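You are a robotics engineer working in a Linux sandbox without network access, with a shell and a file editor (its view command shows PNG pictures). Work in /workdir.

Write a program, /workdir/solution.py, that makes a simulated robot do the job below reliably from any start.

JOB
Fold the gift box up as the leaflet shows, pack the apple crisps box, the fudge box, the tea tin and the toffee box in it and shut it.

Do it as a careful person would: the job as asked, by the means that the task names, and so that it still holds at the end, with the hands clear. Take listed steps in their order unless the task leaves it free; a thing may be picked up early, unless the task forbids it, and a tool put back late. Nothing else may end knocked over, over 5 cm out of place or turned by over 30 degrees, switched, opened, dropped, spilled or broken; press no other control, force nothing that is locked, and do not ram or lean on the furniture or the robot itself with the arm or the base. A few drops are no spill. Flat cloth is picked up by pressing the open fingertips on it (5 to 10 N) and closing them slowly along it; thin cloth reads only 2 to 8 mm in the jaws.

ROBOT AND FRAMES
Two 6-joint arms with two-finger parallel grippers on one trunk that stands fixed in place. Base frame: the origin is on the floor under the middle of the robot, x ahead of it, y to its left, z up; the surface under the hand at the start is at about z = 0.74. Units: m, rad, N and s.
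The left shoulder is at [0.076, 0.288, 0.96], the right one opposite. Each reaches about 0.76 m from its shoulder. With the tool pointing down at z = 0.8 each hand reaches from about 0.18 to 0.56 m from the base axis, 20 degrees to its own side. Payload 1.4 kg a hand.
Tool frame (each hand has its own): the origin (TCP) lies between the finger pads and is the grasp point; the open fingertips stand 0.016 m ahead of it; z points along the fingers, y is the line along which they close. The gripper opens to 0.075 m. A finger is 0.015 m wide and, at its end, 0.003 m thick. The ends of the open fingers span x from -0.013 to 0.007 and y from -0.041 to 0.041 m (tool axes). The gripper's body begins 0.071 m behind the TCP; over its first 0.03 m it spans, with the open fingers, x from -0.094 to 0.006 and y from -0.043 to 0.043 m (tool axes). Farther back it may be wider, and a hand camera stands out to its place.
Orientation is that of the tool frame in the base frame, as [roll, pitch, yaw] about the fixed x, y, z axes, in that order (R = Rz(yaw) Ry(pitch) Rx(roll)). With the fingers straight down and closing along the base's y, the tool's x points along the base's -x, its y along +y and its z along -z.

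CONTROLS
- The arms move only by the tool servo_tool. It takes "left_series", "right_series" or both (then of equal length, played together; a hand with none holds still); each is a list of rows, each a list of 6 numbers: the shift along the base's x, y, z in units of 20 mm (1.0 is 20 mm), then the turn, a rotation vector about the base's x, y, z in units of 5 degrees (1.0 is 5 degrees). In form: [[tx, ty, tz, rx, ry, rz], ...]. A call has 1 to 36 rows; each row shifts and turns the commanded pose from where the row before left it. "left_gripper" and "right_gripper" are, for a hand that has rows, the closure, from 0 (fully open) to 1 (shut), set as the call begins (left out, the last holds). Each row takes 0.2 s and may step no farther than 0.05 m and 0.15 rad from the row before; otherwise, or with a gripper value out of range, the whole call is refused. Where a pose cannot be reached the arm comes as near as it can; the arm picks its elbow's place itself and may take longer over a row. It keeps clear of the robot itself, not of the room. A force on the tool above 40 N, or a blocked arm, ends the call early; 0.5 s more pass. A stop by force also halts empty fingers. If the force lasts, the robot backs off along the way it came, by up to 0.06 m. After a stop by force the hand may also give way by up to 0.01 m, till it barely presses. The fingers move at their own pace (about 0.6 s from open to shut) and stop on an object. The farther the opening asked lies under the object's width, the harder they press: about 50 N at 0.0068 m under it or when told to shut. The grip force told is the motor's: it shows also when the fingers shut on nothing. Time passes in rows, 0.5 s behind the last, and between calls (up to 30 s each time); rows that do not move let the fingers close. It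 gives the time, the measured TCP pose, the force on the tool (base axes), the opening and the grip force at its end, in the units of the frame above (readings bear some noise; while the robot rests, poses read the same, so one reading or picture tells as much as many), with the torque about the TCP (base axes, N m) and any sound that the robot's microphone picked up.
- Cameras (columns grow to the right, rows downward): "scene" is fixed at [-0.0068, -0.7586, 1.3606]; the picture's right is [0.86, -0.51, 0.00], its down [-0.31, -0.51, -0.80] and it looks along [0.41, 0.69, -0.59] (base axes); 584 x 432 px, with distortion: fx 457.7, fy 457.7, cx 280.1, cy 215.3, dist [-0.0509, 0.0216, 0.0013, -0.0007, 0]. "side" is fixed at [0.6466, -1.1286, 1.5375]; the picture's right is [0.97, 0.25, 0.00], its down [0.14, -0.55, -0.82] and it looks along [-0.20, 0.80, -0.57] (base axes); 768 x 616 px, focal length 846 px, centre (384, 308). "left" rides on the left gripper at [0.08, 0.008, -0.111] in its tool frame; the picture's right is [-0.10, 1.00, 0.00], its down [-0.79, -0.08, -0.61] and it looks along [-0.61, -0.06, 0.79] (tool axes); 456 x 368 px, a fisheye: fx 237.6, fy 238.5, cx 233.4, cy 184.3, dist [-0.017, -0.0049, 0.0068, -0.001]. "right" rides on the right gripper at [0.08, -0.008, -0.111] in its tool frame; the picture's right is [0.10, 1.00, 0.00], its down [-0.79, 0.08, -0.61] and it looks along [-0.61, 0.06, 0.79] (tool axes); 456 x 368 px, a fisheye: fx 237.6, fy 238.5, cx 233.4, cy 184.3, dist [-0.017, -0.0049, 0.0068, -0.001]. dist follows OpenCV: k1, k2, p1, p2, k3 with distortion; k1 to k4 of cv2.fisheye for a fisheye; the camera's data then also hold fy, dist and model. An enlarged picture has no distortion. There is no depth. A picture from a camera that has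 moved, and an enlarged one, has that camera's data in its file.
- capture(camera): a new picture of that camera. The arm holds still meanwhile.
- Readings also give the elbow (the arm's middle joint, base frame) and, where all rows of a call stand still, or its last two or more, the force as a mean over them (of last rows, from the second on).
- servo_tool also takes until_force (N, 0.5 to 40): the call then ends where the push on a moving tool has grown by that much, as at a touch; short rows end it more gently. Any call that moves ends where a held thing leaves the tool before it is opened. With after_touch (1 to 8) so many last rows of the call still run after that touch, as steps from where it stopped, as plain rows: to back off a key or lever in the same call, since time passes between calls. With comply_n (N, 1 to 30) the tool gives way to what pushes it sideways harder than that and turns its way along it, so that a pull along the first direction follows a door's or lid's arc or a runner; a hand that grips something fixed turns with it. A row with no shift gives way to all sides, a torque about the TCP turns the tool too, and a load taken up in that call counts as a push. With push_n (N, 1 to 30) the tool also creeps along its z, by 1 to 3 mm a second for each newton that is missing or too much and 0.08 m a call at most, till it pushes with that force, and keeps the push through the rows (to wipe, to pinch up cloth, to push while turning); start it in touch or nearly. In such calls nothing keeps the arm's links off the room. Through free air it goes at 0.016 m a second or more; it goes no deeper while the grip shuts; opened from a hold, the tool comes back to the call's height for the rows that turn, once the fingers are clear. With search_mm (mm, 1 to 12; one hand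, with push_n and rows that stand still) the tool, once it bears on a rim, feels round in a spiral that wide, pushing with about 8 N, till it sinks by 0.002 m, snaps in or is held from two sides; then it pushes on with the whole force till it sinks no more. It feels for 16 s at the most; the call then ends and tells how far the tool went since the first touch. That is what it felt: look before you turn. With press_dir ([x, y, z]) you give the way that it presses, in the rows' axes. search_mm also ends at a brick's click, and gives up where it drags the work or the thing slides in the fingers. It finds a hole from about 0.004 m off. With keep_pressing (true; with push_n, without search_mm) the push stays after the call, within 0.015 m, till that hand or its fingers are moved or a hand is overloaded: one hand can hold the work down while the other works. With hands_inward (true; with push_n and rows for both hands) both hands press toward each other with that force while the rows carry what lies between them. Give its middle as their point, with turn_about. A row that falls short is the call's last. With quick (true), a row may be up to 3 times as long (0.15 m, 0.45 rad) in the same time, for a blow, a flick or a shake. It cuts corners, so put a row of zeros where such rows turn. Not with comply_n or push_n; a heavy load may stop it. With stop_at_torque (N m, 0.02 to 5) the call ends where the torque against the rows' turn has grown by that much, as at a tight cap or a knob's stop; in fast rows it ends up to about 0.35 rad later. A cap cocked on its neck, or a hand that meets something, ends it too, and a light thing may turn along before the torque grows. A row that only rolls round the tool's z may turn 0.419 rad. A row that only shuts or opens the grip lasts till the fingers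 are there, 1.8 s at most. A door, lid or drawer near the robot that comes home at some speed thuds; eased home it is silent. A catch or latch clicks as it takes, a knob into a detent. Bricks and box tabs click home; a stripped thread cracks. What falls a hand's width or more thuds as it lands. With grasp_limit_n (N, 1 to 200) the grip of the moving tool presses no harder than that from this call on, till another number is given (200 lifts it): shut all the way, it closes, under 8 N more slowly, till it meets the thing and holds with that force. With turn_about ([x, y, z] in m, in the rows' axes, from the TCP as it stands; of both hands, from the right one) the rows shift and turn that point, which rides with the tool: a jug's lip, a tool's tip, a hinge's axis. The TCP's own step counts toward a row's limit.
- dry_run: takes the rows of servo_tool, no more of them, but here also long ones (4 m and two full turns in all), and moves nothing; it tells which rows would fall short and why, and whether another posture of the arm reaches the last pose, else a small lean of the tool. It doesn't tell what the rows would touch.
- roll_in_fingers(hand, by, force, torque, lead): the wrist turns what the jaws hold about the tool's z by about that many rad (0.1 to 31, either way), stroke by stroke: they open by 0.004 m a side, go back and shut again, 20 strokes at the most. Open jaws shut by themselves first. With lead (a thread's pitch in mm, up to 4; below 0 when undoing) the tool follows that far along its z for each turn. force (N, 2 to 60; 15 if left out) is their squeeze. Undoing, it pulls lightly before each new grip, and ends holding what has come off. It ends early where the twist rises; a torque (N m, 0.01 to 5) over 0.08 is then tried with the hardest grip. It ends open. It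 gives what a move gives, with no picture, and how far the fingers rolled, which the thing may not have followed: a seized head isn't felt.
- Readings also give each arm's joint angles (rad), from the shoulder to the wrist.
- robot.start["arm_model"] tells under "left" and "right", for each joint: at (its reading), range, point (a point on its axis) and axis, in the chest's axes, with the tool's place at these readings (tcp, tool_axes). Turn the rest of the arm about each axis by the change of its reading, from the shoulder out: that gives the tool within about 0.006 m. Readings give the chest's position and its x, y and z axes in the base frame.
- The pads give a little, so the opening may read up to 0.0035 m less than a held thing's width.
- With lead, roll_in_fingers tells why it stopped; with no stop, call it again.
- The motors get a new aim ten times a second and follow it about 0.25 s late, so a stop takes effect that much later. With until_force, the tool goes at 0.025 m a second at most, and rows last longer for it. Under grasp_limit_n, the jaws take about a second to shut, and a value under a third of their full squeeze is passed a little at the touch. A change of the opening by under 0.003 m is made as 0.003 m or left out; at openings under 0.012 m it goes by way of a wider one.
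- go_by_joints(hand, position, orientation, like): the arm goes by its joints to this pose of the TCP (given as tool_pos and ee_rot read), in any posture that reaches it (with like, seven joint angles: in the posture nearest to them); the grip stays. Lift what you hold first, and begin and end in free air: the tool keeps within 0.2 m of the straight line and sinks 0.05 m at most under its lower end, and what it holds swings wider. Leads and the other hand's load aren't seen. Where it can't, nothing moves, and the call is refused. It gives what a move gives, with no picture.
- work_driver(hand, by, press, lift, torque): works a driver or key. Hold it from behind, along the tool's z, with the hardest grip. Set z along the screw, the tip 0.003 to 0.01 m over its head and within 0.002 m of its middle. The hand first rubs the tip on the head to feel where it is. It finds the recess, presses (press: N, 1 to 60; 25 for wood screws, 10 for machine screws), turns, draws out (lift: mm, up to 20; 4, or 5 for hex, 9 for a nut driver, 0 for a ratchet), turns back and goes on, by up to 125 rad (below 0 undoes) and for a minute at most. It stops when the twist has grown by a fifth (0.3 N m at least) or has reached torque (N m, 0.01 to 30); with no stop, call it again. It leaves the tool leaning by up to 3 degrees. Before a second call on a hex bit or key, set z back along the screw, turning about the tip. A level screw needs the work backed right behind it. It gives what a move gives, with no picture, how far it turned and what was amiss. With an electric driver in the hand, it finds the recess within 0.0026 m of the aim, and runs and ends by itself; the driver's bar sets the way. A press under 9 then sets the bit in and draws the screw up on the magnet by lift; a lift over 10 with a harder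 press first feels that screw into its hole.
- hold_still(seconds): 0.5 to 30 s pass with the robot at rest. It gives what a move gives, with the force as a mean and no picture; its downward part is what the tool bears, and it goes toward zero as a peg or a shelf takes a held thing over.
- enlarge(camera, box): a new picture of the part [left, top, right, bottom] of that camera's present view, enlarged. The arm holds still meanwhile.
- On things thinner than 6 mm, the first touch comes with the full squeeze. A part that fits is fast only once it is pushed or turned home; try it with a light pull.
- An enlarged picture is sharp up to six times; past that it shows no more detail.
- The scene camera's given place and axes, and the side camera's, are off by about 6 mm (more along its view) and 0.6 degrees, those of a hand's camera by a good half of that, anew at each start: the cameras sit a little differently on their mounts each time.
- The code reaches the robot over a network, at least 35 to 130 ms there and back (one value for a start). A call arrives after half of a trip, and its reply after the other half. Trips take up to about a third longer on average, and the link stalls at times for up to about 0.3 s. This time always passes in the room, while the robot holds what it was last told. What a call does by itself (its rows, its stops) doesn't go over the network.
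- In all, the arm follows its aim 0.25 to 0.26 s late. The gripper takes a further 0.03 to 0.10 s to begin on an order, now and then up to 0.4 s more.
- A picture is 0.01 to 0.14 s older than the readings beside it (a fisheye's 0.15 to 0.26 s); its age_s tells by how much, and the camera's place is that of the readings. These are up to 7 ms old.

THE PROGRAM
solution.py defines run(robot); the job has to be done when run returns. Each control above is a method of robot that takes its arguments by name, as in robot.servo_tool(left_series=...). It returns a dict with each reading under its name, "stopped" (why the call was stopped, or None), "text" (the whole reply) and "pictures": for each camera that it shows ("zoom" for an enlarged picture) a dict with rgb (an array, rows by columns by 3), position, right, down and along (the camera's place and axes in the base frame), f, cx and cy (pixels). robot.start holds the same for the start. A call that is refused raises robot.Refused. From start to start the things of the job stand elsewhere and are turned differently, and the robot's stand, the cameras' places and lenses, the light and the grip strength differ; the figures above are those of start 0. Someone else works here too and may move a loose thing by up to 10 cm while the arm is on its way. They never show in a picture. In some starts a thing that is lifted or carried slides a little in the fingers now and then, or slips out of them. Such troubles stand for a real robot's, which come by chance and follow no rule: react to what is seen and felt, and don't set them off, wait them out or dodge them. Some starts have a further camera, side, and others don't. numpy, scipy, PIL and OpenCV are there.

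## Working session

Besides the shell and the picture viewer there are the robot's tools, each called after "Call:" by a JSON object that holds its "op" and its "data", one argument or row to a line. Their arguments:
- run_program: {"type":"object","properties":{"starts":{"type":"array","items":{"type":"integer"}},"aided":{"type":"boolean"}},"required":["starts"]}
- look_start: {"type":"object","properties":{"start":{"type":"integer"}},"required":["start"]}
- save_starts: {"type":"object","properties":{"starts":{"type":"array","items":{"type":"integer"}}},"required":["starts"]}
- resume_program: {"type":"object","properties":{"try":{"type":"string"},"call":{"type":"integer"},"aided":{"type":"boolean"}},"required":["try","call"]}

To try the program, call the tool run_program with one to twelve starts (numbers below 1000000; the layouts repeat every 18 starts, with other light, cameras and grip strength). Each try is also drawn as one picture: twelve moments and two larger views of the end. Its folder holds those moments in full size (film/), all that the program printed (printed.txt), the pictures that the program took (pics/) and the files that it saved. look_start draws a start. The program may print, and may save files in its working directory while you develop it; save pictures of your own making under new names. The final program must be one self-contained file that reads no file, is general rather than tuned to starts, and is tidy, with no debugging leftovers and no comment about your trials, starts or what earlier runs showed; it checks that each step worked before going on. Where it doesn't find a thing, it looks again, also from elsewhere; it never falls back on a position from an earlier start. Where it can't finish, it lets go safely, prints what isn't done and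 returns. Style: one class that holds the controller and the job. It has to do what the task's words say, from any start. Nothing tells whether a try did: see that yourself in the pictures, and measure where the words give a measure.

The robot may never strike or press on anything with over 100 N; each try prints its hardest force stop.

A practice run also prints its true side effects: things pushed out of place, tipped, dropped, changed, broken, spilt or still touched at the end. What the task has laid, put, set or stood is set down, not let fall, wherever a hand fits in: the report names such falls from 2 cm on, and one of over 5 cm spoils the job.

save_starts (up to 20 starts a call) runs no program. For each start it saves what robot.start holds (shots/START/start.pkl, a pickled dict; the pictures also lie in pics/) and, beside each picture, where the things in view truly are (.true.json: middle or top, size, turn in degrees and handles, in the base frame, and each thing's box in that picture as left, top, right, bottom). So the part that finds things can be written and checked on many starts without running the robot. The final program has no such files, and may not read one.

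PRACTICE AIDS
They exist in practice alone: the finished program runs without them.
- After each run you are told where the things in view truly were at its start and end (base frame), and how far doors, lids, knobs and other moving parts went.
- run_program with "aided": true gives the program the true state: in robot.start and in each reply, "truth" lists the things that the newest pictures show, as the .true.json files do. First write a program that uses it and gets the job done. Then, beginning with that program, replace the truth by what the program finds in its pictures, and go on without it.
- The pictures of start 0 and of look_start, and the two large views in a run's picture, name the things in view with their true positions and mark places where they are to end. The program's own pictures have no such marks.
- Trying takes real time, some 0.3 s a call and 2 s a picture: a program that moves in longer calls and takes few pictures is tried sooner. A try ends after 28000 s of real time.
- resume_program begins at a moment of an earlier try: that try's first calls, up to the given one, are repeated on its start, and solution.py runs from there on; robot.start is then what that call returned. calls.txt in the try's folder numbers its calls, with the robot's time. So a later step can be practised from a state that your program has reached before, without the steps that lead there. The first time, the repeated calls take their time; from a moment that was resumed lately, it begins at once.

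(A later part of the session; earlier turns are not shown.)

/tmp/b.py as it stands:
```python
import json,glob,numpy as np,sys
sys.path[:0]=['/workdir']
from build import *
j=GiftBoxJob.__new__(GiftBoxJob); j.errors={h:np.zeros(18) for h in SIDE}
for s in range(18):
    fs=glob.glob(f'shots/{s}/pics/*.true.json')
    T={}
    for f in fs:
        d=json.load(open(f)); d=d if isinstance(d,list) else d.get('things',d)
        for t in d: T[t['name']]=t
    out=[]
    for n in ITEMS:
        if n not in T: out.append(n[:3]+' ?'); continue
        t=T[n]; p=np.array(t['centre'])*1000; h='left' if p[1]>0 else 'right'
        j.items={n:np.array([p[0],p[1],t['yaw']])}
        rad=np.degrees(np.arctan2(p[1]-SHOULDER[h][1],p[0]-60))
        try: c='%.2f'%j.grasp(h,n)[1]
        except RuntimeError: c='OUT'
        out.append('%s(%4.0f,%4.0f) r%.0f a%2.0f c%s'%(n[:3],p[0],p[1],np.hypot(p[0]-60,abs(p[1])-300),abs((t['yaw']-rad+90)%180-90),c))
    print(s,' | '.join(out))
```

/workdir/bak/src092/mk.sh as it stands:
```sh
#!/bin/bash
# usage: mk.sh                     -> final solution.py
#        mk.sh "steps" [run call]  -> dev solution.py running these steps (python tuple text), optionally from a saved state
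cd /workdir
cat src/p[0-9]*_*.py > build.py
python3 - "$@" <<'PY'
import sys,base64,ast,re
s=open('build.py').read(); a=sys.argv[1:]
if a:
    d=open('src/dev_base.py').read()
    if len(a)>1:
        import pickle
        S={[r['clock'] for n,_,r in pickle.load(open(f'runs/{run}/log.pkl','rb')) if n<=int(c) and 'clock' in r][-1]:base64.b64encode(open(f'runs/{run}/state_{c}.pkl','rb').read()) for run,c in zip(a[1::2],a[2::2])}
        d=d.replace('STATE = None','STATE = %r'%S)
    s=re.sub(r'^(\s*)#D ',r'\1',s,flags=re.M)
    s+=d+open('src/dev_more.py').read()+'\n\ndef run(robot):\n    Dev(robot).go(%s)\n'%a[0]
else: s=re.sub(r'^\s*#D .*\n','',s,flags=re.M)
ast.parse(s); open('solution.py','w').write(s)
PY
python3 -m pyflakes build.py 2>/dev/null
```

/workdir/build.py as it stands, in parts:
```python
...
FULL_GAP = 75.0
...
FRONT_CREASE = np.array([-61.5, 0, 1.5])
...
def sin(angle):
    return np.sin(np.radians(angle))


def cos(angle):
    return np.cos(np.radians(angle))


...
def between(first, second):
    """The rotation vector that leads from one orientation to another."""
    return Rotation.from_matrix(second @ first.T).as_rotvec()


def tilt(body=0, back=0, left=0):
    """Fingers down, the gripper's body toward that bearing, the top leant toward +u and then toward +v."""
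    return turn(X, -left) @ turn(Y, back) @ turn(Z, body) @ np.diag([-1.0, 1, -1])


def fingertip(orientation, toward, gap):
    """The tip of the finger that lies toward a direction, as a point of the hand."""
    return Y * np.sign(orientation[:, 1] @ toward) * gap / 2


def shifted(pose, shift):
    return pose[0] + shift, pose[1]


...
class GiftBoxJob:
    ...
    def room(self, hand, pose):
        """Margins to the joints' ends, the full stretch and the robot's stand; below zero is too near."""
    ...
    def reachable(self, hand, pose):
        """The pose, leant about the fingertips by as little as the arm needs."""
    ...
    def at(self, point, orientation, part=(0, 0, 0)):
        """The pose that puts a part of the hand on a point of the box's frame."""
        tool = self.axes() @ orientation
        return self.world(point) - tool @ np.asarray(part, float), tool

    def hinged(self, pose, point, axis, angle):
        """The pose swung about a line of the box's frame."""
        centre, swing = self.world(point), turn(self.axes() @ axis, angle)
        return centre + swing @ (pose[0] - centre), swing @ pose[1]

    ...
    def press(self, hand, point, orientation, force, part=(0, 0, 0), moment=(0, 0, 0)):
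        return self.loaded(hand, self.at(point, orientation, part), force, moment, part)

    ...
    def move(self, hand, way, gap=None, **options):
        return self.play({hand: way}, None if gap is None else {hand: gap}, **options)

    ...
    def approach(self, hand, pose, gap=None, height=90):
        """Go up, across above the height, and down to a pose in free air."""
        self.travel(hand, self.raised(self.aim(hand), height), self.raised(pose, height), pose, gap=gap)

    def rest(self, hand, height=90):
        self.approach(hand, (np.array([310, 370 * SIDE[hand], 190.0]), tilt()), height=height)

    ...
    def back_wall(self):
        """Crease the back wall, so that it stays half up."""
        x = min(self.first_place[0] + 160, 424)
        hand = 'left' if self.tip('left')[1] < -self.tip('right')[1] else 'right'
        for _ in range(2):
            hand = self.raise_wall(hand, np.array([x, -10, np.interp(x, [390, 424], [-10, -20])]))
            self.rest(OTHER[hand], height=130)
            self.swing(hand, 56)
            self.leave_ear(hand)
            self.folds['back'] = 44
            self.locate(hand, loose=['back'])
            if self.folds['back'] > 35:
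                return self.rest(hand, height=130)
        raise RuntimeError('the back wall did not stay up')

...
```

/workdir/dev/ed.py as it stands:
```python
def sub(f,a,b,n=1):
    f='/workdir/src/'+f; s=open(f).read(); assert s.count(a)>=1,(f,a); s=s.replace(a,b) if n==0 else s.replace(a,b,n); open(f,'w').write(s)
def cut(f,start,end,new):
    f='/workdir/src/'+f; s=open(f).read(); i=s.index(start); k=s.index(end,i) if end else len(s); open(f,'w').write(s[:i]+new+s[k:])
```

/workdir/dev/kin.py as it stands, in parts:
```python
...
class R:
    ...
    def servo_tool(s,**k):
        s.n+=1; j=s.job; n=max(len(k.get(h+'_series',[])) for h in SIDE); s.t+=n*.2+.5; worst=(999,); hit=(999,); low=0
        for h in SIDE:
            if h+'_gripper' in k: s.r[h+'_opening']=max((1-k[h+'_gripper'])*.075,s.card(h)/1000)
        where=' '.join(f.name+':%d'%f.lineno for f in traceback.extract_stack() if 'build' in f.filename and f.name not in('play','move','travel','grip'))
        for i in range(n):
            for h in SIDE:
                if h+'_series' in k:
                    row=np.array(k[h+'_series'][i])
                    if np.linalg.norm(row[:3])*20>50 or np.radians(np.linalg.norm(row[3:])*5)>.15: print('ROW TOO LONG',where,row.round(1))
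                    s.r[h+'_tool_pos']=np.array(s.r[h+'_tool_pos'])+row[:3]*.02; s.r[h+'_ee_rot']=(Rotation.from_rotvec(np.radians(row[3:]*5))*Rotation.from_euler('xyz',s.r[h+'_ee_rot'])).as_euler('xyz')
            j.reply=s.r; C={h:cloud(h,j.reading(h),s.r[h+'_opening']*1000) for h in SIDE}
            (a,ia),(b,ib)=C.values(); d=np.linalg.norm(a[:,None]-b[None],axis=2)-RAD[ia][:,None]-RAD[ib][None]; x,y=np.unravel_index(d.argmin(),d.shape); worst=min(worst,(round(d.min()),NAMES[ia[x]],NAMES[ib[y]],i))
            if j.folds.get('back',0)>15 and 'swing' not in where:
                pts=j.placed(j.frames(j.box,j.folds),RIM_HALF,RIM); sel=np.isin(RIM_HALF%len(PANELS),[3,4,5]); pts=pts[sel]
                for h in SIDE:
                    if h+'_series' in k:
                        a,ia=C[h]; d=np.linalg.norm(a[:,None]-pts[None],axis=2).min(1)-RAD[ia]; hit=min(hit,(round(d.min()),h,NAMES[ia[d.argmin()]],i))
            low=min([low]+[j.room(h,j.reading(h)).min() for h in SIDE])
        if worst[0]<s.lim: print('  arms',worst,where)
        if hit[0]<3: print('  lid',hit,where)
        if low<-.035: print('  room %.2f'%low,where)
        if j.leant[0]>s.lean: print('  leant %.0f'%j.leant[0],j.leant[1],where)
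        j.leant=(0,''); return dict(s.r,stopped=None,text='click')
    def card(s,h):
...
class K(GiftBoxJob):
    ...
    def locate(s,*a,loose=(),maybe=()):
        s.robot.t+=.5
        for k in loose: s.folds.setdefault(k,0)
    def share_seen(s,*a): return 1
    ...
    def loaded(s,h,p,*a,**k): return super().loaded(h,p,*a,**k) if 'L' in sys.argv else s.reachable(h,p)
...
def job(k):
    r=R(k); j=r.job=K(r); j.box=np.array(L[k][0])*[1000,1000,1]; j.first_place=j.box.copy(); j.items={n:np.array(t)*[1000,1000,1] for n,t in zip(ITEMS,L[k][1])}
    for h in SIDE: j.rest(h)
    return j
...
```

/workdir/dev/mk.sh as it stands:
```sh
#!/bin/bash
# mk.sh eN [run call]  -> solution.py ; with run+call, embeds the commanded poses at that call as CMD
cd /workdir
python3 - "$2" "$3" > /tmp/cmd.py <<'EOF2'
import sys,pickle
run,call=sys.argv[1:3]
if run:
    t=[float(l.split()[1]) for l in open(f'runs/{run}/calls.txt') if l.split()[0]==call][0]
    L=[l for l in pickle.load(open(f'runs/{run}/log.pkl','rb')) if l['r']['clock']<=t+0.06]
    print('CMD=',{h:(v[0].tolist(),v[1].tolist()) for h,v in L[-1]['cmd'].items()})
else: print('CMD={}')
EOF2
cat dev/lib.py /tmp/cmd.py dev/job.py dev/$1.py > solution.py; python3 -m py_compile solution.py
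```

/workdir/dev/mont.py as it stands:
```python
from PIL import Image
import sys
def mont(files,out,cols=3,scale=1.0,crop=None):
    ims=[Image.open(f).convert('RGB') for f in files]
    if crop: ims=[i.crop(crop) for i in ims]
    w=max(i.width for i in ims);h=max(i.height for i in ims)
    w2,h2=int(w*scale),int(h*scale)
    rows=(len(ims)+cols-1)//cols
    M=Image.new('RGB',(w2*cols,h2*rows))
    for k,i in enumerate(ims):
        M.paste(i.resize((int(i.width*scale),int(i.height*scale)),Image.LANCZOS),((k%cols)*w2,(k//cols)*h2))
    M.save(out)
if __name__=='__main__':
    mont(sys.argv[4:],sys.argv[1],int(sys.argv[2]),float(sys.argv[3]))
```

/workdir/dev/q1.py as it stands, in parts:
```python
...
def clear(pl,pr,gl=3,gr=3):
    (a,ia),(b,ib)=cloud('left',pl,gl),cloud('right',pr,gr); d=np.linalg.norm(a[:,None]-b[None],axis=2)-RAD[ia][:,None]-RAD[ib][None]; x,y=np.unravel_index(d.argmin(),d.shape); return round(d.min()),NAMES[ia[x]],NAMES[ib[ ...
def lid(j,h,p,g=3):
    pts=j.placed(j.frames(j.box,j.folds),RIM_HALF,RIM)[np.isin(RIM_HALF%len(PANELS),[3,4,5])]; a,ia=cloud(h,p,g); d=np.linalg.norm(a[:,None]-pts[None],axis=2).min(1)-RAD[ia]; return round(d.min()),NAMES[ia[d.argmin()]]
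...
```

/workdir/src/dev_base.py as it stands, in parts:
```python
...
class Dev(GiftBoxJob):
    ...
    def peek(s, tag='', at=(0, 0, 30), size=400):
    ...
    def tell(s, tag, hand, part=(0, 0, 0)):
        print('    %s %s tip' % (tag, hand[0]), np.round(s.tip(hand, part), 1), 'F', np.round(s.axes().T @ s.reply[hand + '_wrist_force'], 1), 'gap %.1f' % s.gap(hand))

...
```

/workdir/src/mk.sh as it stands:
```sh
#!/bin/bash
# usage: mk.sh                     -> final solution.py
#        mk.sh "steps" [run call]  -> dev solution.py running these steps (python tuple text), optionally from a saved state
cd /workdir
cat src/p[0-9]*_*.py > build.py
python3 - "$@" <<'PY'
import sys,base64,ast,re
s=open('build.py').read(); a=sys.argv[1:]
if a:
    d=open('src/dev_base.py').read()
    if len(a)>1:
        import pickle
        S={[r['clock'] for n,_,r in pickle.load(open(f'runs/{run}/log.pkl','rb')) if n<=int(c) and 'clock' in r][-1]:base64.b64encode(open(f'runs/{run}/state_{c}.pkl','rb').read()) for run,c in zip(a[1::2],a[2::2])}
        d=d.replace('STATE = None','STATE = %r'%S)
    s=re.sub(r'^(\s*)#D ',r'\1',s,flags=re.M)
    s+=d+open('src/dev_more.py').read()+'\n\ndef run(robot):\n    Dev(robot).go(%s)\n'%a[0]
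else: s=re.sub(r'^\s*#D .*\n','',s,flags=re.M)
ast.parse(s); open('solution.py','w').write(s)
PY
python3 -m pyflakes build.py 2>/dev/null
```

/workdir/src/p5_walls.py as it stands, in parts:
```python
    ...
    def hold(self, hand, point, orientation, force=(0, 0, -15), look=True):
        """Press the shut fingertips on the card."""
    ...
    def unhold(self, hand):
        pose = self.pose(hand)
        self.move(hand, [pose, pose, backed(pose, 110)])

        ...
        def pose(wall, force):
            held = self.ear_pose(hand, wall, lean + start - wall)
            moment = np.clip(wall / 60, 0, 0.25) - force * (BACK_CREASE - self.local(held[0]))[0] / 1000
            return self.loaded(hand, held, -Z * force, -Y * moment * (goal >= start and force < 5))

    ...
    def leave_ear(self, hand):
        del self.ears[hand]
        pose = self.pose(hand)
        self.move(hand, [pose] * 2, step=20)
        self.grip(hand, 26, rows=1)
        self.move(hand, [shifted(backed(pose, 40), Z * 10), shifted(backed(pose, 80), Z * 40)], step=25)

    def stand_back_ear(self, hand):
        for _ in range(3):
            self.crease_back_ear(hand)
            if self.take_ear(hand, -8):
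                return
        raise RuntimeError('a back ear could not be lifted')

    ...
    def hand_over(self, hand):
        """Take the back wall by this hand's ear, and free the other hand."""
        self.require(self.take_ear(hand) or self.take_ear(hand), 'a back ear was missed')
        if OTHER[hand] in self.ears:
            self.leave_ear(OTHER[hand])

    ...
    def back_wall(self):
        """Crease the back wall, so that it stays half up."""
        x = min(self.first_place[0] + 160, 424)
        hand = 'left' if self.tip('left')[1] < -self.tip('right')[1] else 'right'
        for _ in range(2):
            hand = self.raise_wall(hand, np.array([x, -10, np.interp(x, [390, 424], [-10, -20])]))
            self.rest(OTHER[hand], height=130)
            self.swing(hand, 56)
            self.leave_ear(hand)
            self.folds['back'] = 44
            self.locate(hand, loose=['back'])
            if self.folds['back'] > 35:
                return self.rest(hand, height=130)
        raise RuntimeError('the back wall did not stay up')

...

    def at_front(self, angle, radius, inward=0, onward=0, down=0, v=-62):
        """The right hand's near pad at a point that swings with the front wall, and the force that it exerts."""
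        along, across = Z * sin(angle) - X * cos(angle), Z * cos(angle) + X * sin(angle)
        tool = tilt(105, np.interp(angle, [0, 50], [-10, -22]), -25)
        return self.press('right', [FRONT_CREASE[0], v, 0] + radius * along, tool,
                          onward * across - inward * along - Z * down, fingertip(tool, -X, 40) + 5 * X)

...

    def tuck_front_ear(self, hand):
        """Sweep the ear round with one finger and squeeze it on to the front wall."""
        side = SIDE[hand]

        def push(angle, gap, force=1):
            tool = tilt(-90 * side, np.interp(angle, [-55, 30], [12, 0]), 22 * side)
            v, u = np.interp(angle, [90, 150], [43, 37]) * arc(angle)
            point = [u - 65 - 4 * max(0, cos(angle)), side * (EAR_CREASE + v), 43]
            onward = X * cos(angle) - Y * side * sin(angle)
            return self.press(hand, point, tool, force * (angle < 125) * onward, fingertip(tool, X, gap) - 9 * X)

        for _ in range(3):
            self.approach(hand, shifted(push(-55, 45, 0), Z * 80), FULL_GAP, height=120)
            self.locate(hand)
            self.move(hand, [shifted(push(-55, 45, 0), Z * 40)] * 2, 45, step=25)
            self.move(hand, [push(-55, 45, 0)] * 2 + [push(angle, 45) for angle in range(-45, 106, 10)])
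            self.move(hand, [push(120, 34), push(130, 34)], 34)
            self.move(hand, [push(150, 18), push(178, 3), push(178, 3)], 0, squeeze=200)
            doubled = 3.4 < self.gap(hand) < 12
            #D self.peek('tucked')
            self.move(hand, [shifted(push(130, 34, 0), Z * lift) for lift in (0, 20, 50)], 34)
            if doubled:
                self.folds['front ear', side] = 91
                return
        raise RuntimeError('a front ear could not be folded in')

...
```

```bash
cd /workdir; python3 - <<'E'
import sys; sys.path[:0]=['/workdir','/workdir/dev']
from q1 import *
j=job(3); j.folds={'back':44}
for box in ([400,-10,-13],[424,-10,-20]):
  j.box=np.array(box,float)
  for hp,ht in (([16,2,4],(-55,9,35)),([30,20,4],(-55,9,35)),([35,30,4],(-40,5,40)),([30,10,4],(0,-5,40))):
    H=j.reachable('left',j.at(hp,tilt(*ht))); out=[]
    for a,back,left in ((0,-2,0),(20,18,0),(30,13,0),(30,28,0),(44,20,0),(44,42,0),(0,-30,0)):
        t=tilt(90,back,left); p=j.at([-61.5-62*cos(a),-40,62*sin(a)],t,fingertip(t,-X,50)); out.append((clear(H,p,3,50)[0],round(j.room('right',p).min(),2)))
    print(box,hp,ht,'leant %.0f'%np.degrees(np.linalg.norm(between(H[1],j.at(hp,tilt(*ht))[1]))),lid(j,'left',H)[0],' '.join('%d/%.2f'%o for o in out))
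E
```

```text
[400, -10, -13] [16, 2, 4] (-55, 9, 35) leant 0 33 44/0.24 -15/0.44 0/0.42 -37/0.33 -24/0.41 -63/-0.03 94/-0.03
[400, -10, -13] [30, 20, 4] (-55, 9, 35) leant 0 25 51/0.24 6/0.44 18/0.42 -16/0.33 -5/0.41 -51/-0.03 94/-0.03
[400, -10, -13] [35, 30, 4] (-40, 5, 40) leant 0 19 63/0.24 28/0.44 33/0.42 9/0.33 22/0.41 -34/-0.03 109/-0.03
[400, -10, -13] [30, 10, 4] (0, -5, 40) leant 0 5 12/0.24 11/0.44 15/0.42 8/0.33 10/0.41 -18/-0.03 37/-0.03
[424, -10, -20] [16, 2, 4] (-55, 9, 35) leant 0 34 8/0.39 -15/0.46 -11/0.50 -41/0.29 -26/0.36 -68/-0.08 33/0.06
[424, -10, -20] [30, 20, 4] (-55, 9, 35) leant 3 30 17/0.39 -2/0.46 0/0.50 -23/0.29 -12/0.36 -52/-0.08 39/0.06
[424, -10, -20] [35, 30, 4] (-40, 5, 40) leant 2 19 26/0.39 22/0.46 13/0.50 5/0.29 10/0.36 -31/-0.08 45/0.06
[424, -10, -20] [30, 10, 4] (0, -5, 40) leant 0 5 12/0.39 11/0.46 14/0.50 6/0.29 8/0.36 -16/-0.08 37/0.06
```

```bash
cd /workdir; python3 - <<'E'
import sys; sys.path[:0]=['/workdir/dev']
from ed import *
cut('p5_walls.py','    def at_front(','    def tuck_front_ear(','''    def crease_front(self):
        """Pin the front wall to the table and tip the rest of the box up by a back ear, so that the crease gives."""
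        self.hand_over('left')
        self.hold('right', [-79, -45, 4], tilt(90, -12, -28), (0, 0, -17))
        held = self.pose('left')

        def tipped(angle, force):
            return self.loaded('left', self.hinged(held, FRONT_CREASE, -Y, angle), force * (Z * cos(angle) - X * sin(angle)))

        self.move('left', [tipped(angle, min(angle / 3, 3)) for angle in (*range(0, 61, 5), 60, 60)])
        #D self.peek('tipped'); self.tell('at', 'left')
        self.move('left', [tipped(angle, min(angle / 10 - 3, 0)) for angle in (*range(55, -1, -5), 0)])
        self.unhold('right')
        self.leave_ear('left')
        self.folds['front'] = 26

    def overfold(self):
        """While the left hand holds the floor, lay the front wall right over, so that it will stand upright."""
        tool, low = tilt(105, -22, -25), max(4, self.folds['front'] - 22)

        def push(angle, radius, force=0):
            along, onward = Z * sin(angle) - X * cos(angle), Z * cos(angle) + X * sin(angle)
            return self.press('right', FRONT_CREASE - Y * 66 + radius * along, tool, force * onward,
                              fingertip(tool, -X, 40) + 5 * X)

        self.hold('left', [16, 2, 4], tilt(-55, 9, 35), (-3, 0, -22), look=False)
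        self.approach('right', shifted(push(low, 72), Z * 45), 40)
        self.move('right', [push(low, 72)] * 2, step=20)
        self.move('right', [push(angle, np.interp(angle - low, [0, 55], [60, 48]),
                                 np.interp(angle, [15, 40, 120, 136, 168], [0, 3, 4.5, 5, 9]))
                            for angle in np.arange(low, 169, 7)]
                  + [push(176, 48, force) for force in (12, 15, 15, 15)], step=12)
        #D self.peek('overfolded'); self.tell('at', 'right')
        self.move('right', [push(angle, 48, max(0, angle - 95) / 7) for angle in range(170, 69, -10)]
                  + [shifted(push(65, 50), Z * 45)], step=20)
        self.unhold('left')
        self.folds.update({'front': 85, ('front ear', 1): -38, ('front ear', -1): -38})

    def front_wall(self):
        flat = [{'front': angle, ('front ear', 1): 0, ('front ear', -1): 0} for angle in (0, 30, 60)]
        for _ in range(5):
            if self.folds.get('front', 0) < 18:
                self.crease_front()
            else:
                self.overfold()
            self.approach('right', self.at([-110, -85, 130], tilt(95, -10, -25)), FULL_GAP, height=110)
            self.locate('right', loose=['front'], maybe=flat)
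            if self.folds['front'] > 80:
                return self.rest('right')
        raise RuntimeError('the front wall could not be raised')

''')
E
sed -i "s/for k in loose: s.folds.setdefault(k,0)/for k in loose: s.folds.setdefault(k,0)/" dev/kin.py; bash src/mk.sh; python3 dev/kin.py 16,10,5 front_wall 2>&1 | cut -c1-150 | head -60
```

```text
#### start 16 [248.  49.  21.]
  leant 9 left front_wall:1059 crease_front:1030 leave_ear:953
  leant 8 right front_wall:1061 overfold:1043 approach:649
  leant 8 right front_wall:1061 overfold:1044
  arms (35, 'palm', 'fwide', 25) front_wall:1061 overfold:1045
  arms (36, 'palm', 'fwide', 0) front_wall:1061 overfold:1050
== front_wall 128 t=295 [408. -10. -15.]
#### start 10 [ 450. -113.    1.]
  leant 22 left front_wall:1061 overfold:1042 hold:855 approach:649
  leant 20 left front_wall:1061 overfold:1042 hold:860
  arms (34, 'palm', 'fwide', 25) front_wall:1061 overfold:1045
  arms (36, 'palm', 'fwide', 0) front_wall:1061 overfold:1050
  leant 19 left front_wall:1061 overfold:1052 unhold:864
== front_wall 143 t=347 [424. -10. -20.]
#### start 5 [304. -66. -29.]
  leant 22 left front_wall:1061 overfold:1042 hold:855 approach:649
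  leant 20 left front_wall:1061 overfold:1042 hold:860
  arms (34, 'palm', 'fwide', 25) front_wall:1061 overfold:1045
  arms (36, 'palm', 'fwide', 0) front_wall:1061 overfold:1050
  leant 19 left front_wall:1061 overfold:1052 unhold:864
== front_wall 117 t=284 [424. -10. -20.]
```

```bash
cd /workdir; python3 dev/kin.py 16,10 front_wall L 2>&1 | grep -E "arms|###" | cut -c1-150; cp build.py /tmp/b.py; cat bak/src092/p[0-9]*.py | grep -v '#D ' > build.py; sed -i "s/text='click'/text='click'/" dev/kin.py; echo OLD; python3 dev/kin.py 16,10 front_wall L 2>&1 | grep -E "arms|###" | cut -c1-150; sed "s/np.array(\[x, -10, np.interp(x, \[390, 424\], \[-10, -20\])\])/np.array([x, -10, -8])/" /tmp/b.py > build.py; echo YAW-8; python3 dev/kin.py 16,10 back_wall,front_wall,front_ears 2>&1 | cut -c1-150;  cp /tmp/b.py build.py; echo NOW;  python3 dev/kin.py 16,10 back_wall,front_ears 2>&1 | cut -c1-150
```

```text
#### start 16 [248.  49.  21.]
#### start 10 [ 450. -113.    1.]
OLD
#### start 16 [248.  49.  21.]
  arms (44, 'palm', 'palm', 12) front_wall:1015 hold:821
  arms (42, 'palm', 'fwide', 4) front_wall:1016 overfold:1027
#### start 10 [ 450. -113.    1.]
  arms (44, 'fore', 'J5', 17) front_wall:1015 hold:821
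  arms (44, 'palm', 'fing', 4) front_wall:1016 overfold:1027
YAW-8
#### start 16 [248.  49.  21.]
== back_wall 106 t=231 [408. -10.  -8.]
  leant 9 left front_wall:1059 crease_front:1019 hand_over:979 take_ear:917 approach:649
  leant 12 left front_wall:1059 crease_front:1030 leave_ear:953
  arms (35, 'palm', 'fwide', 25) front_wall:1061 overfold:1045
  arms (36, 'palm', 'fwide', 0) front_wall:1061 overfold:1050
== front_wall 128 t=295 [408. -10.  -8.]
== front_ears 146 t=344 [408. -10.  -8.]
#### start 10 [ 450. -113.    1.]
== back_wall 121 t=283 [424. -10.  -8.]
  leant 9 left front_wall:1059 crease_front:1030 leave_ear:953
  arms (35, 'palm', 'fwide', 25) front_wall:1061 overfold:1045
  arms (36, 'palm', 'fwide', 0) front_wall:1061 overfold:1050
== front_wall 143 t=346 [424. -10.  -8.]
== front_ears 161 t=395 [424. -10.  -8.]
NOW
#### start 16 [248.  49.  21.]
== back_wall 106 t=231 [408. -10. -15.]
== front_ears 146 t=345 [408. -10. -15.]
#### start 10 [ 450. -113.    1.]
== back_wall 121 t=284 [424. -10. -20.]
== front_ears 161 t=396 [424. -10. -20.]
```

```bash
cd /workdir; python3 - <<'E'
import sys; sys.path[:0]=['/workdir/dev']
from ed import *
sub('p5_walls.py',"""        x = min(self.first_place[0] + 160, 424)
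""","""        place = np.array([min(self.first_place[0] + 160, 424), -10, -10])
""")
sub('p5_walls.py',"np.array([x, -10, np.interp(x, [390, 424], [-10, -20])]))","place)")
sub('p5_walls.py',"for _ in range(5):\n            if self.folds.get('front'","for _ in range(3):\n            if self.folds.get('front'")
E
bash src/mk.sh "'front_wall'" 092_start16 245
```

```text
(no output)
```

Call:
{"op": "resume_program", "data": {
  "try": "092_start16",
  "call": 245,
  "aided": true
}}

```text
start 16: the program ran to its end; ended at 564 s after 67 calls; force stops 0; side effects: none; picture: runs/097_start16/film.png
truly, at the start (base frame, m): gift box middle [0.248, 0.049, 0.741], turned -69.0 degrees; apple crisps box middle [0.44, 0.392, 0.755], turned 29.0 degrees; gift box inside top [0.252, 0.051, 0.743], turned -69.0 degrees; fudge box middle [0.281, 0.407, 0.753], turned 106.0 degrees; tea tin middle [0.544, -0.263, 0.756], turned 13.0 degrees; toffee box middle [0.259, -0.307, 0.752], turned -44.0 degrees; gift box left lid wing middle [0.379, 0.224, 0.741], turned to 0.0 degrees (shut 90.0, open 0.0); gift box left back ear middle [0.287, 0.201, 0.741], turned to 0.0 degrees (shut 90.0, open 0.0); gift box lid middle [0.42, 0.116, 0.741], turned to -0.0 degrees (shut 90.0, open 0.0); gift box back wall middle [0.335, 0.083, 0.741], turned to -0.0 degrees (shut 90.0, open 0.0); gift box left outer wall middle [0.199, 0.175, 0.741], turned to 0.0 degrees (shut 90.0, open 0.0); gift box left wall top middle [0.186, 0.207, 0.741], turned to 0.0 degrees (shut 90.0, open 0.0); gift box tuck flap middle [0.502, 0.148, 0.741], turned to -0.0 degrees (shut 90.0, open 0.0); gift box left inner wall middle [0.174, 0.239, 0.741], turned to 0.0 degrees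 (shut 90.0, open 0.0); gift box right lid wing middle [0.463, 0.009, 0.741], turned to 0.0 degrees (shut 90.0, open 0.0); gift box left front ear middle [0.116, 0.135, 0.741], turned to -0.0 degrees (shut 90.0, open 0.0)
truly, at the end (base frame, m): gift box middle [0.394, 0.0, 0.741], turned -100.0 degrees; apple crisps box middle [0.364, 0.47, 0.755], turned -55.0 degrees; gift box inside top [0.397, -0.001, 0.743], turned -100.0 degrees; fudge box middle [0.467, 0.443, 0.753], turned -56.0 degrees; tea tin middle [0.405, -0.446, 0.756], turned 53.0 degrees; toffee box middle [0.302, -0.444, 0.752], turned 55.0 degrees; gift box left lid wing middle [0.568, 0.086, 0.821], turned to 0.0 degrees (shut 90.0, open 0.0); gift box right front ear middle [0.282, -0.11, 0.747], turned to 0.1 degrees (shut 90.0, open 0.0); gift box left back ear middle [0.477, 0.087, 0.782], turned to 90.4 degrees (shut 90.0, open 0.0); gift box lid middle [0.547, -0.027, 0.82], turned to -1.1 degrees (shut 90.0, open 0.0); gift box front wall middle [0.303, 0.016, 0.747], turned to 10.3 degrees (shut 90.0, open 0.0); gift box tuck flap middle [0.614, -0.039, 0.876], turned to 0.0 degrees (shut 90.0, open 0.0); gift box right outer wall middle [0.37, -0.133, 0.742], turned to 0.7 degrees (shut 90.0, open 0.0); gift box back wall middle [0.478, -0.015, 0.762], turned to 40.5 degrees (shut 90.0, open 0.0); gift box right wall top middle [0.364, -0.167, 0.742], turned to 0.0 degrees (shut 90.0, open 0.0); gift box right back ear middle [0.442, -0.11, 0.782], turned to 90.7 degrees (shut 90.0, open 0.0)
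truly, parts that move: gift box left lid wing turns from 90 (shut) to 0 (open) degrees: 0 at the start, 0 to 0 on the way, 0 at the end; gift box left back ear turns from 90 (shut) to 0 (open) degrees: 0 at the start, 0 to 90.6 on the way, 90.4 at the end; gift box lid turns from 90 (shut) to 0 (open) degrees: -0 at the start, -1.1 to 0.1 on the way, -1.1 at the end; gift box back wall turns from 90 (shut) to 0 (open) degrees: -0 at the start, -0 to 47.3 on the way, 40.5 at the end; gift box left outer wall turns from 90 (shut) to 0 (open) degrees: 0 at the start, 0 to 1.7 on the way, 0.5 at the end; gift box left wall top turns from 90 (shut) to 0 (open) degrees: 0 at the start, 0 to 0 on the way, -0 at the end; gift box tuck flap turns from 90 (shut) to 0 (open) degrees: -0 at the start, -0 to -0 on the way, 0 at the end; gift box left inner wall turns from 90 (shut) to 0 (open) degrees: 0 at the start, 0 to 0 on the way, 0 at the end
  [248] fit l n 184 403 -12 -13.6 moved 3 -1 -0.3 back=46(0) | err -3.8 1.7 -0.1 bw=45 lbe=89
  [256] fit r n 172 399 -13 -13.3 moved -4 -0 0.3  | err 1.2 1.1 0.6 bw=45 lbe=90
  [259] tipped: bw=47 fw=56 lbe=88 rbe=91 row=4 | err -31 13 2.6 tilt 56 gaps 2.0 0.0
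    at l tip [-45.7 104.8 132. ] F [ 5.2  0.3 -3. ] gap 2.0
  [267] fit r n 156 396 -7 -12.5 moved -3 6 0.9 front=9(1) | err 0.4 0.5 0.7 bw=44 fw=10 lbe=90
  [270] fit l n 169 402 -7 -12.2 moved 6 1 0.2 back=45(1) | err -5.3 -0.2 0.5 bw=44 fw=10 lbe=90
  [278] fit r n 171 397 -9 -12.3 moved -5 -2 -0.1  | err 0.4 3.0 0.6 bw=44 fw=10 lbe=90
  [281] tipped: bw=47 fw=54 lbe=87 low=2 rbe=91 row=5 | err -33 15 3.6 tilt 54 gaps 2.0 0.0
    at l tip [-42.3 107.  128.9] F [ 6.4  0.5 -2.9] gap 2.0
  [289] fit r n 152 392 -1 -11.3 moved -5 7 1.0 front=9(1) | err 1.1 0.6 0.6 bw=42 fw=10 lbe=91
  [292] fit l n 187 397 1 -11.1 moved 5 2 0.3 back=43(0) | err -3.9 -1.6 0.3 bw=42 fw=10 lbe=91
  [300] fit r n 170 394 -3 -11.0 moved -3 -4 0.1  | err -0.7 2.9 0.2 bw=42 fw=10 lbe=90
  [303] tipped: bw=47 fw=52 lbe=86 low=2 rbe=91 row=5 | err -34 15 5.2 tilt 53 gaps 2.0 0.0
    at l tip [-45.9 108.2 132.3] F [ 5.9  0.3 -3.6] gap 2.0
  [311] fit r n 155 389 3 -10.2 moved -5 6 0.8 front=10(1) | err 1.5 0.7 0.4 bw=40 fw=10 lbe=90 rbe=91
Traceback (most recent call last):
  File "solution.py", line 1651, in go
    getattr(s, name)(*args)
    ~~~~~~~~~~~~~~~~^^^^^^^
  File "solution.py", line 1066, in front_wall
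    raise RuntimeError('the front wall could not be raised')
RuntimeError: the front wall could not be raised

  [312] failed: bw=40 fw=10 lbe=90 rbe=91 | err 2 1 0.4 tilt 0 gaps 26.0 75.0
```

```bash
cd /workdir; d=$(ls -d runs/*_start16 | tail -1);  python3 dev/mont.py /tmp/m.png 2 0.8 $d/peek*.jpg $d/fit*
```

```text
(no output)
```

```bash
cd /workdir; python3 - <<'E'
import sys; sys.path[:0]=['/workdir/dev']
from ed import *
sub('p5_walls.py',"""        self.move('left', [tipped(angle, min(angle / 10 - 3, 0)) for angle in (*range(55, -1, -5), 0)])
        self.unhold('right')
""","""        self.move('left', [tipped(angle, angle / 15 - 2) for angle in range(55, 29, -5)])
        self.unhold('right')
        self.move('left', [tipped(angle, -1) for angle in (*range(25, -1, -5), 0)])
""")
sub('p5_walls.py',"(*range(0, 61, 5), 60, 60)","(*range(0, 66, 5), 65, 65)")
sub('p5_walls.py',"range(55, 29, -5)","range(60, 29, -5)")
sub('p5_walls.py',"""            return self.loaded('left', self.hinged(held, FRONT_CREASE, -Y, angle), force * (Z * cos(angle) - X * sin(angle)))""",
"""            onward = Z * cos(angle) - X * sin(angle)
            return self.loaded('left', self.hinged(held, FRONT_CREASE, -Y, angle), force * onward)""")
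E
bash src/mk.sh; python3 dev/kin.py 16,10 front_wall 2>&1 | cut -c1-150; bash src/mk.sh "'front_wall'" 092_start16 245
```

```text
#### start 16 [248.  49.  21.]
  leant 9 left front_wall:1061 crease_front:1019 hand_over:979 take_ear:917 approach:649
  leant 10 left front_wall:1061 crease_front:1027
  leant 12 left front_wall:1061 crease_front:1032 leave_ear:953
  arms (35, 'palm', 'fwide', 25) front_wall:1063 overfold:1047
  arms (36, 'palm', 'fwide', 0) front_wall:1063 overfold:1052
== front_wall 129 t=296 [408. -10. -10.]
#### start 10 [ 450. -113.    1.]
  leant 8 left front_wall:1061 crease_front:1032 leave_ear:953
  arms (35, 'palm', 'fwide', 25) front_wall:1063 overfold:1047
  arms (36, 'palm', 'fwide', 0) front_wall:1063 overfold:1052
== front_wall 144 t=347 [424. -10. -10.]
```

Call:
{"op": "resume_program", "data": {
  "try": "092_start16",
  "call": 245,
  "aided": true
}}

```text
start 16: the program ran to its end; ended at 551 s after 47 calls; force stops 0; side effects: none; picture: runs/098_start16/film.png
truly, at the start (base frame, m): gift box middle [0.248, 0.049, 0.741], turned -69.0 degrees; apple crisps box middle [0.44, 0.392, 0.755], turned 29.0 degrees; gift box inside top [0.252, 0.051, 0.743], turned -69.0 degrees; fudge box middle [0.281, 0.407, 0.753], turned 106.0 degrees; tea tin middle [0.544, -0.263, 0.756], turned 13.0 degrees; toffee box middle [0.259, -0.307, 0.752], turned -44.0 degrees; gift box left lid wing middle [0.379, 0.224, 0.741], turned to 0.0 degrees (shut 90.0, open 0.0); gift box left back ear middle [0.287, 0.201, 0.741], turned to 0.0 degrees (shut 90.0, open 0.0); gift box lid middle [0.42, 0.116, 0.741], turned to -0.0 degrees (shut 90.0, open 0.0); gift box back wall middle [0.335, 0.083, 0.741], turned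 to -0.0 degrees (shut 90.0, open 0.0); gift box left outer wall middle [0.199, 0.175, 0.741], turned to 0.0 degrees (shut 90.0, open 0.0); gift box left wall top middle [0.186, 0.207, 0.741], turned to 0.0 degrees (shut 90.0, open 0.0); gift box tuck flap middle [0.502, 0.148, 0.741], turned to -0.0 degrees (shut 90.0, open 0.0); gift box left inner wall middle [0.174, 0.239, 0.741], turned to 0.0 degrees (shut 90.0, open 0.0); gift box right lid wing middle [0.463, 0.009, 0.741], turned to 0.0 degrees (shut 90.0, open 0.0); gift box left front ear middle [0.116, 0.135, 0.741], turned to -0.0 degrees (shut 90.0, open 0.0)
truly, at the end (base frame, m): gift box middle [0.409, -0.022, 0.742], turned -102.0 degrees; apple crisps box middle [0.364, 0.47, 0.755], turned -55.0 degrees; gift box inside top [0.413, -0.023, 0.743], turned -102.0 degrees; fudge box middle [0.467, 0.443, 0.753], turned -56.0 degrees; tea tin middle [0.405, -0.446, 0.756], turned 53.0 degrees; toffee box middle [0.302, -0.444, 0.752], turned 55.0 degrees; gift box left back ear middle [0.493, 0.063, 0.782], turned to 88.1 degrees (shut 90.0, open 0.0); gift box back wall middle [0.491, -0.04, 0.763], turned to 43.6 degrees (shut 90.0, open 0.0); gift box right front ear middle [0.302, -0.123, 0.769], turned to -39.6 degrees (shut 90.0, open 0.0); gift box left outer wall middle [0.437, 0.11, 0.742], turned to 0.0 degrees (shut 90.0, open 0.0); gift box left lid wing middle [0.584, 0.058, 0.824], turned to 0.0 degrees (shut 90.0, open 0.0); gift box lid middle [0.558, -0.054, 0.823], turned to -4.0 degrees (shut 90.0, open 0.0); gift box front wall middle [0.344, -0.008, 0.772], turned to 81.9 degrees (shut 90.0, open 0.0); gift box left wall top middle [0.445, 0.144, 0.742], turned to -0.0 degrees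 (shut 90.0, open 0.0); gift box left front ear middle [0.353, 0.114, 0.769], turned to -39.7 degrees (shut 90.0, open 0.0); gift box left inner wall middle [0.452, 0.178, 0.742], turned to -0.0 degrees (shut 90.0, open 0.0)
truly, parts that move: gift box left lid wing turns from 90 (shut) to 0 (open) degrees: 0 at the start, 0 to 0 on the way, 0 at the end; gift box left back ear turns from 90 (shut) to 0 (open) degrees: 0 at the start, 0 to 90.1 on the way, 88.1 at the end; gift box lid turns from 90 (shut) to 0 (open) degrees: -0 at the start, -4.1 to 0.1 on the way, -4 at the end; gift box back wall turns from 90 (shut) to 0 (open) degrees: -0 at the start, -0 to 49.2 on the way, 43.6 at the end; gift box left outer wall turns from 90 (shut) to 0 (open) degrees: 0 at the start, 0 to 1.1 on the way, 0 at the end; gift box left wall top turns from 90 (shut) to 0 (open) degrees: 0 at the start, 0 to 0 on the way, -0 at the end; gift box tuck flap turns from 90 (shut) to 0 (open) degrees: -0 at the start, -0 to -0 on the way, 0 at the end; gift box left inner wall turns from 90 (shut) to 0 (open) degrees: 0 at the start, 0 to 0 on the way, -0 at the end
  [248] fit l n 183 403 -12 -13.6 moved 3 -1 -0.3 back=46(0) | err -3.6 1.6 -0.1 bw=45 lbe=89
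  [256] fit r n 183 399 -12 -13.5 moved -4 -0 0.1  | err 0.1 1.7 0.7 bw=45 lbe=90
  [259] tipped: bw=49 fw=56 lbe=86 rbe=91 row=4 | err -38 18 5.7 tilt 56 gaps 2.0 0.0
    at l tip [-57.7 107.8 129.2] F [ 6.6  0.3 -3.3] gap 2.0
  [268] fit r n 156 406 -18 -12.3 moved 7 -5 1.2 front=26(1) | err 0.3 0.2 0.5 bw=44 fw=26 lbe=88 lid=-4
  [275] overfolded: bw=44 fw=161 lbe=88 lfe=-79 rbe=91 rfe=-79 | err 0 0 0.5 tilt 0 gaps 0.0 39.3
    at r tip [ -0.2 -59.   24. ] F [-7.2 -3.5 25.8] gap 39.3
  [280] fit r n 223 407 -19 -12.3 moved 0 -2 -0.0 front=76(0) | err -0.0 1.7 0.5 bw=44 fw=90 lbe=88 lfe=-41 lid=-4 rfe=-41
  [286] overfolded: bw=44 fw=82 lbe=88 lid=-4 rbe=91 rfe=-41 | err -0 2 0.5 tilt 0 gaps 0.0 39.0
    at r tip [  3.4 -70.6  12.4] F [ 0.5 -2.1 17.3] gap 39.0
  [291] fit r n 200 404 -20 -12.1 moved -2 -0 0.1 front=76(0) | err 1.4 1.9 0.4 bw=44 fw=82 lbe=88 lfe=-40 lid=-4 rfe=-40
Traceback (most recent call last):
  File "solution.py", line 1653, in go
    getattr(s, name)(*args)
    ~~~~~~~~~~~~~~~~^^^^^^^
  File "solution.py", line 1068, in front_wall
    raise RuntimeError('the front wall could not be raised')
RuntimeError: the front wall could not be raised

  [292] failed: bw=44 fw=82 lbe=88 lfe=-40 lid=-4 rfe=-40 | err 1 2 0.4 tilt 0 gaps 0.0 74.7
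```

```bash
cd /workdir; d=$(ls -d runs/*_start16 | tail -1);  python3 dev/mont.py /tmp/m.png 3 0.7 $d/peek*.jpg $d/fit*
```

```text
(no output)
```

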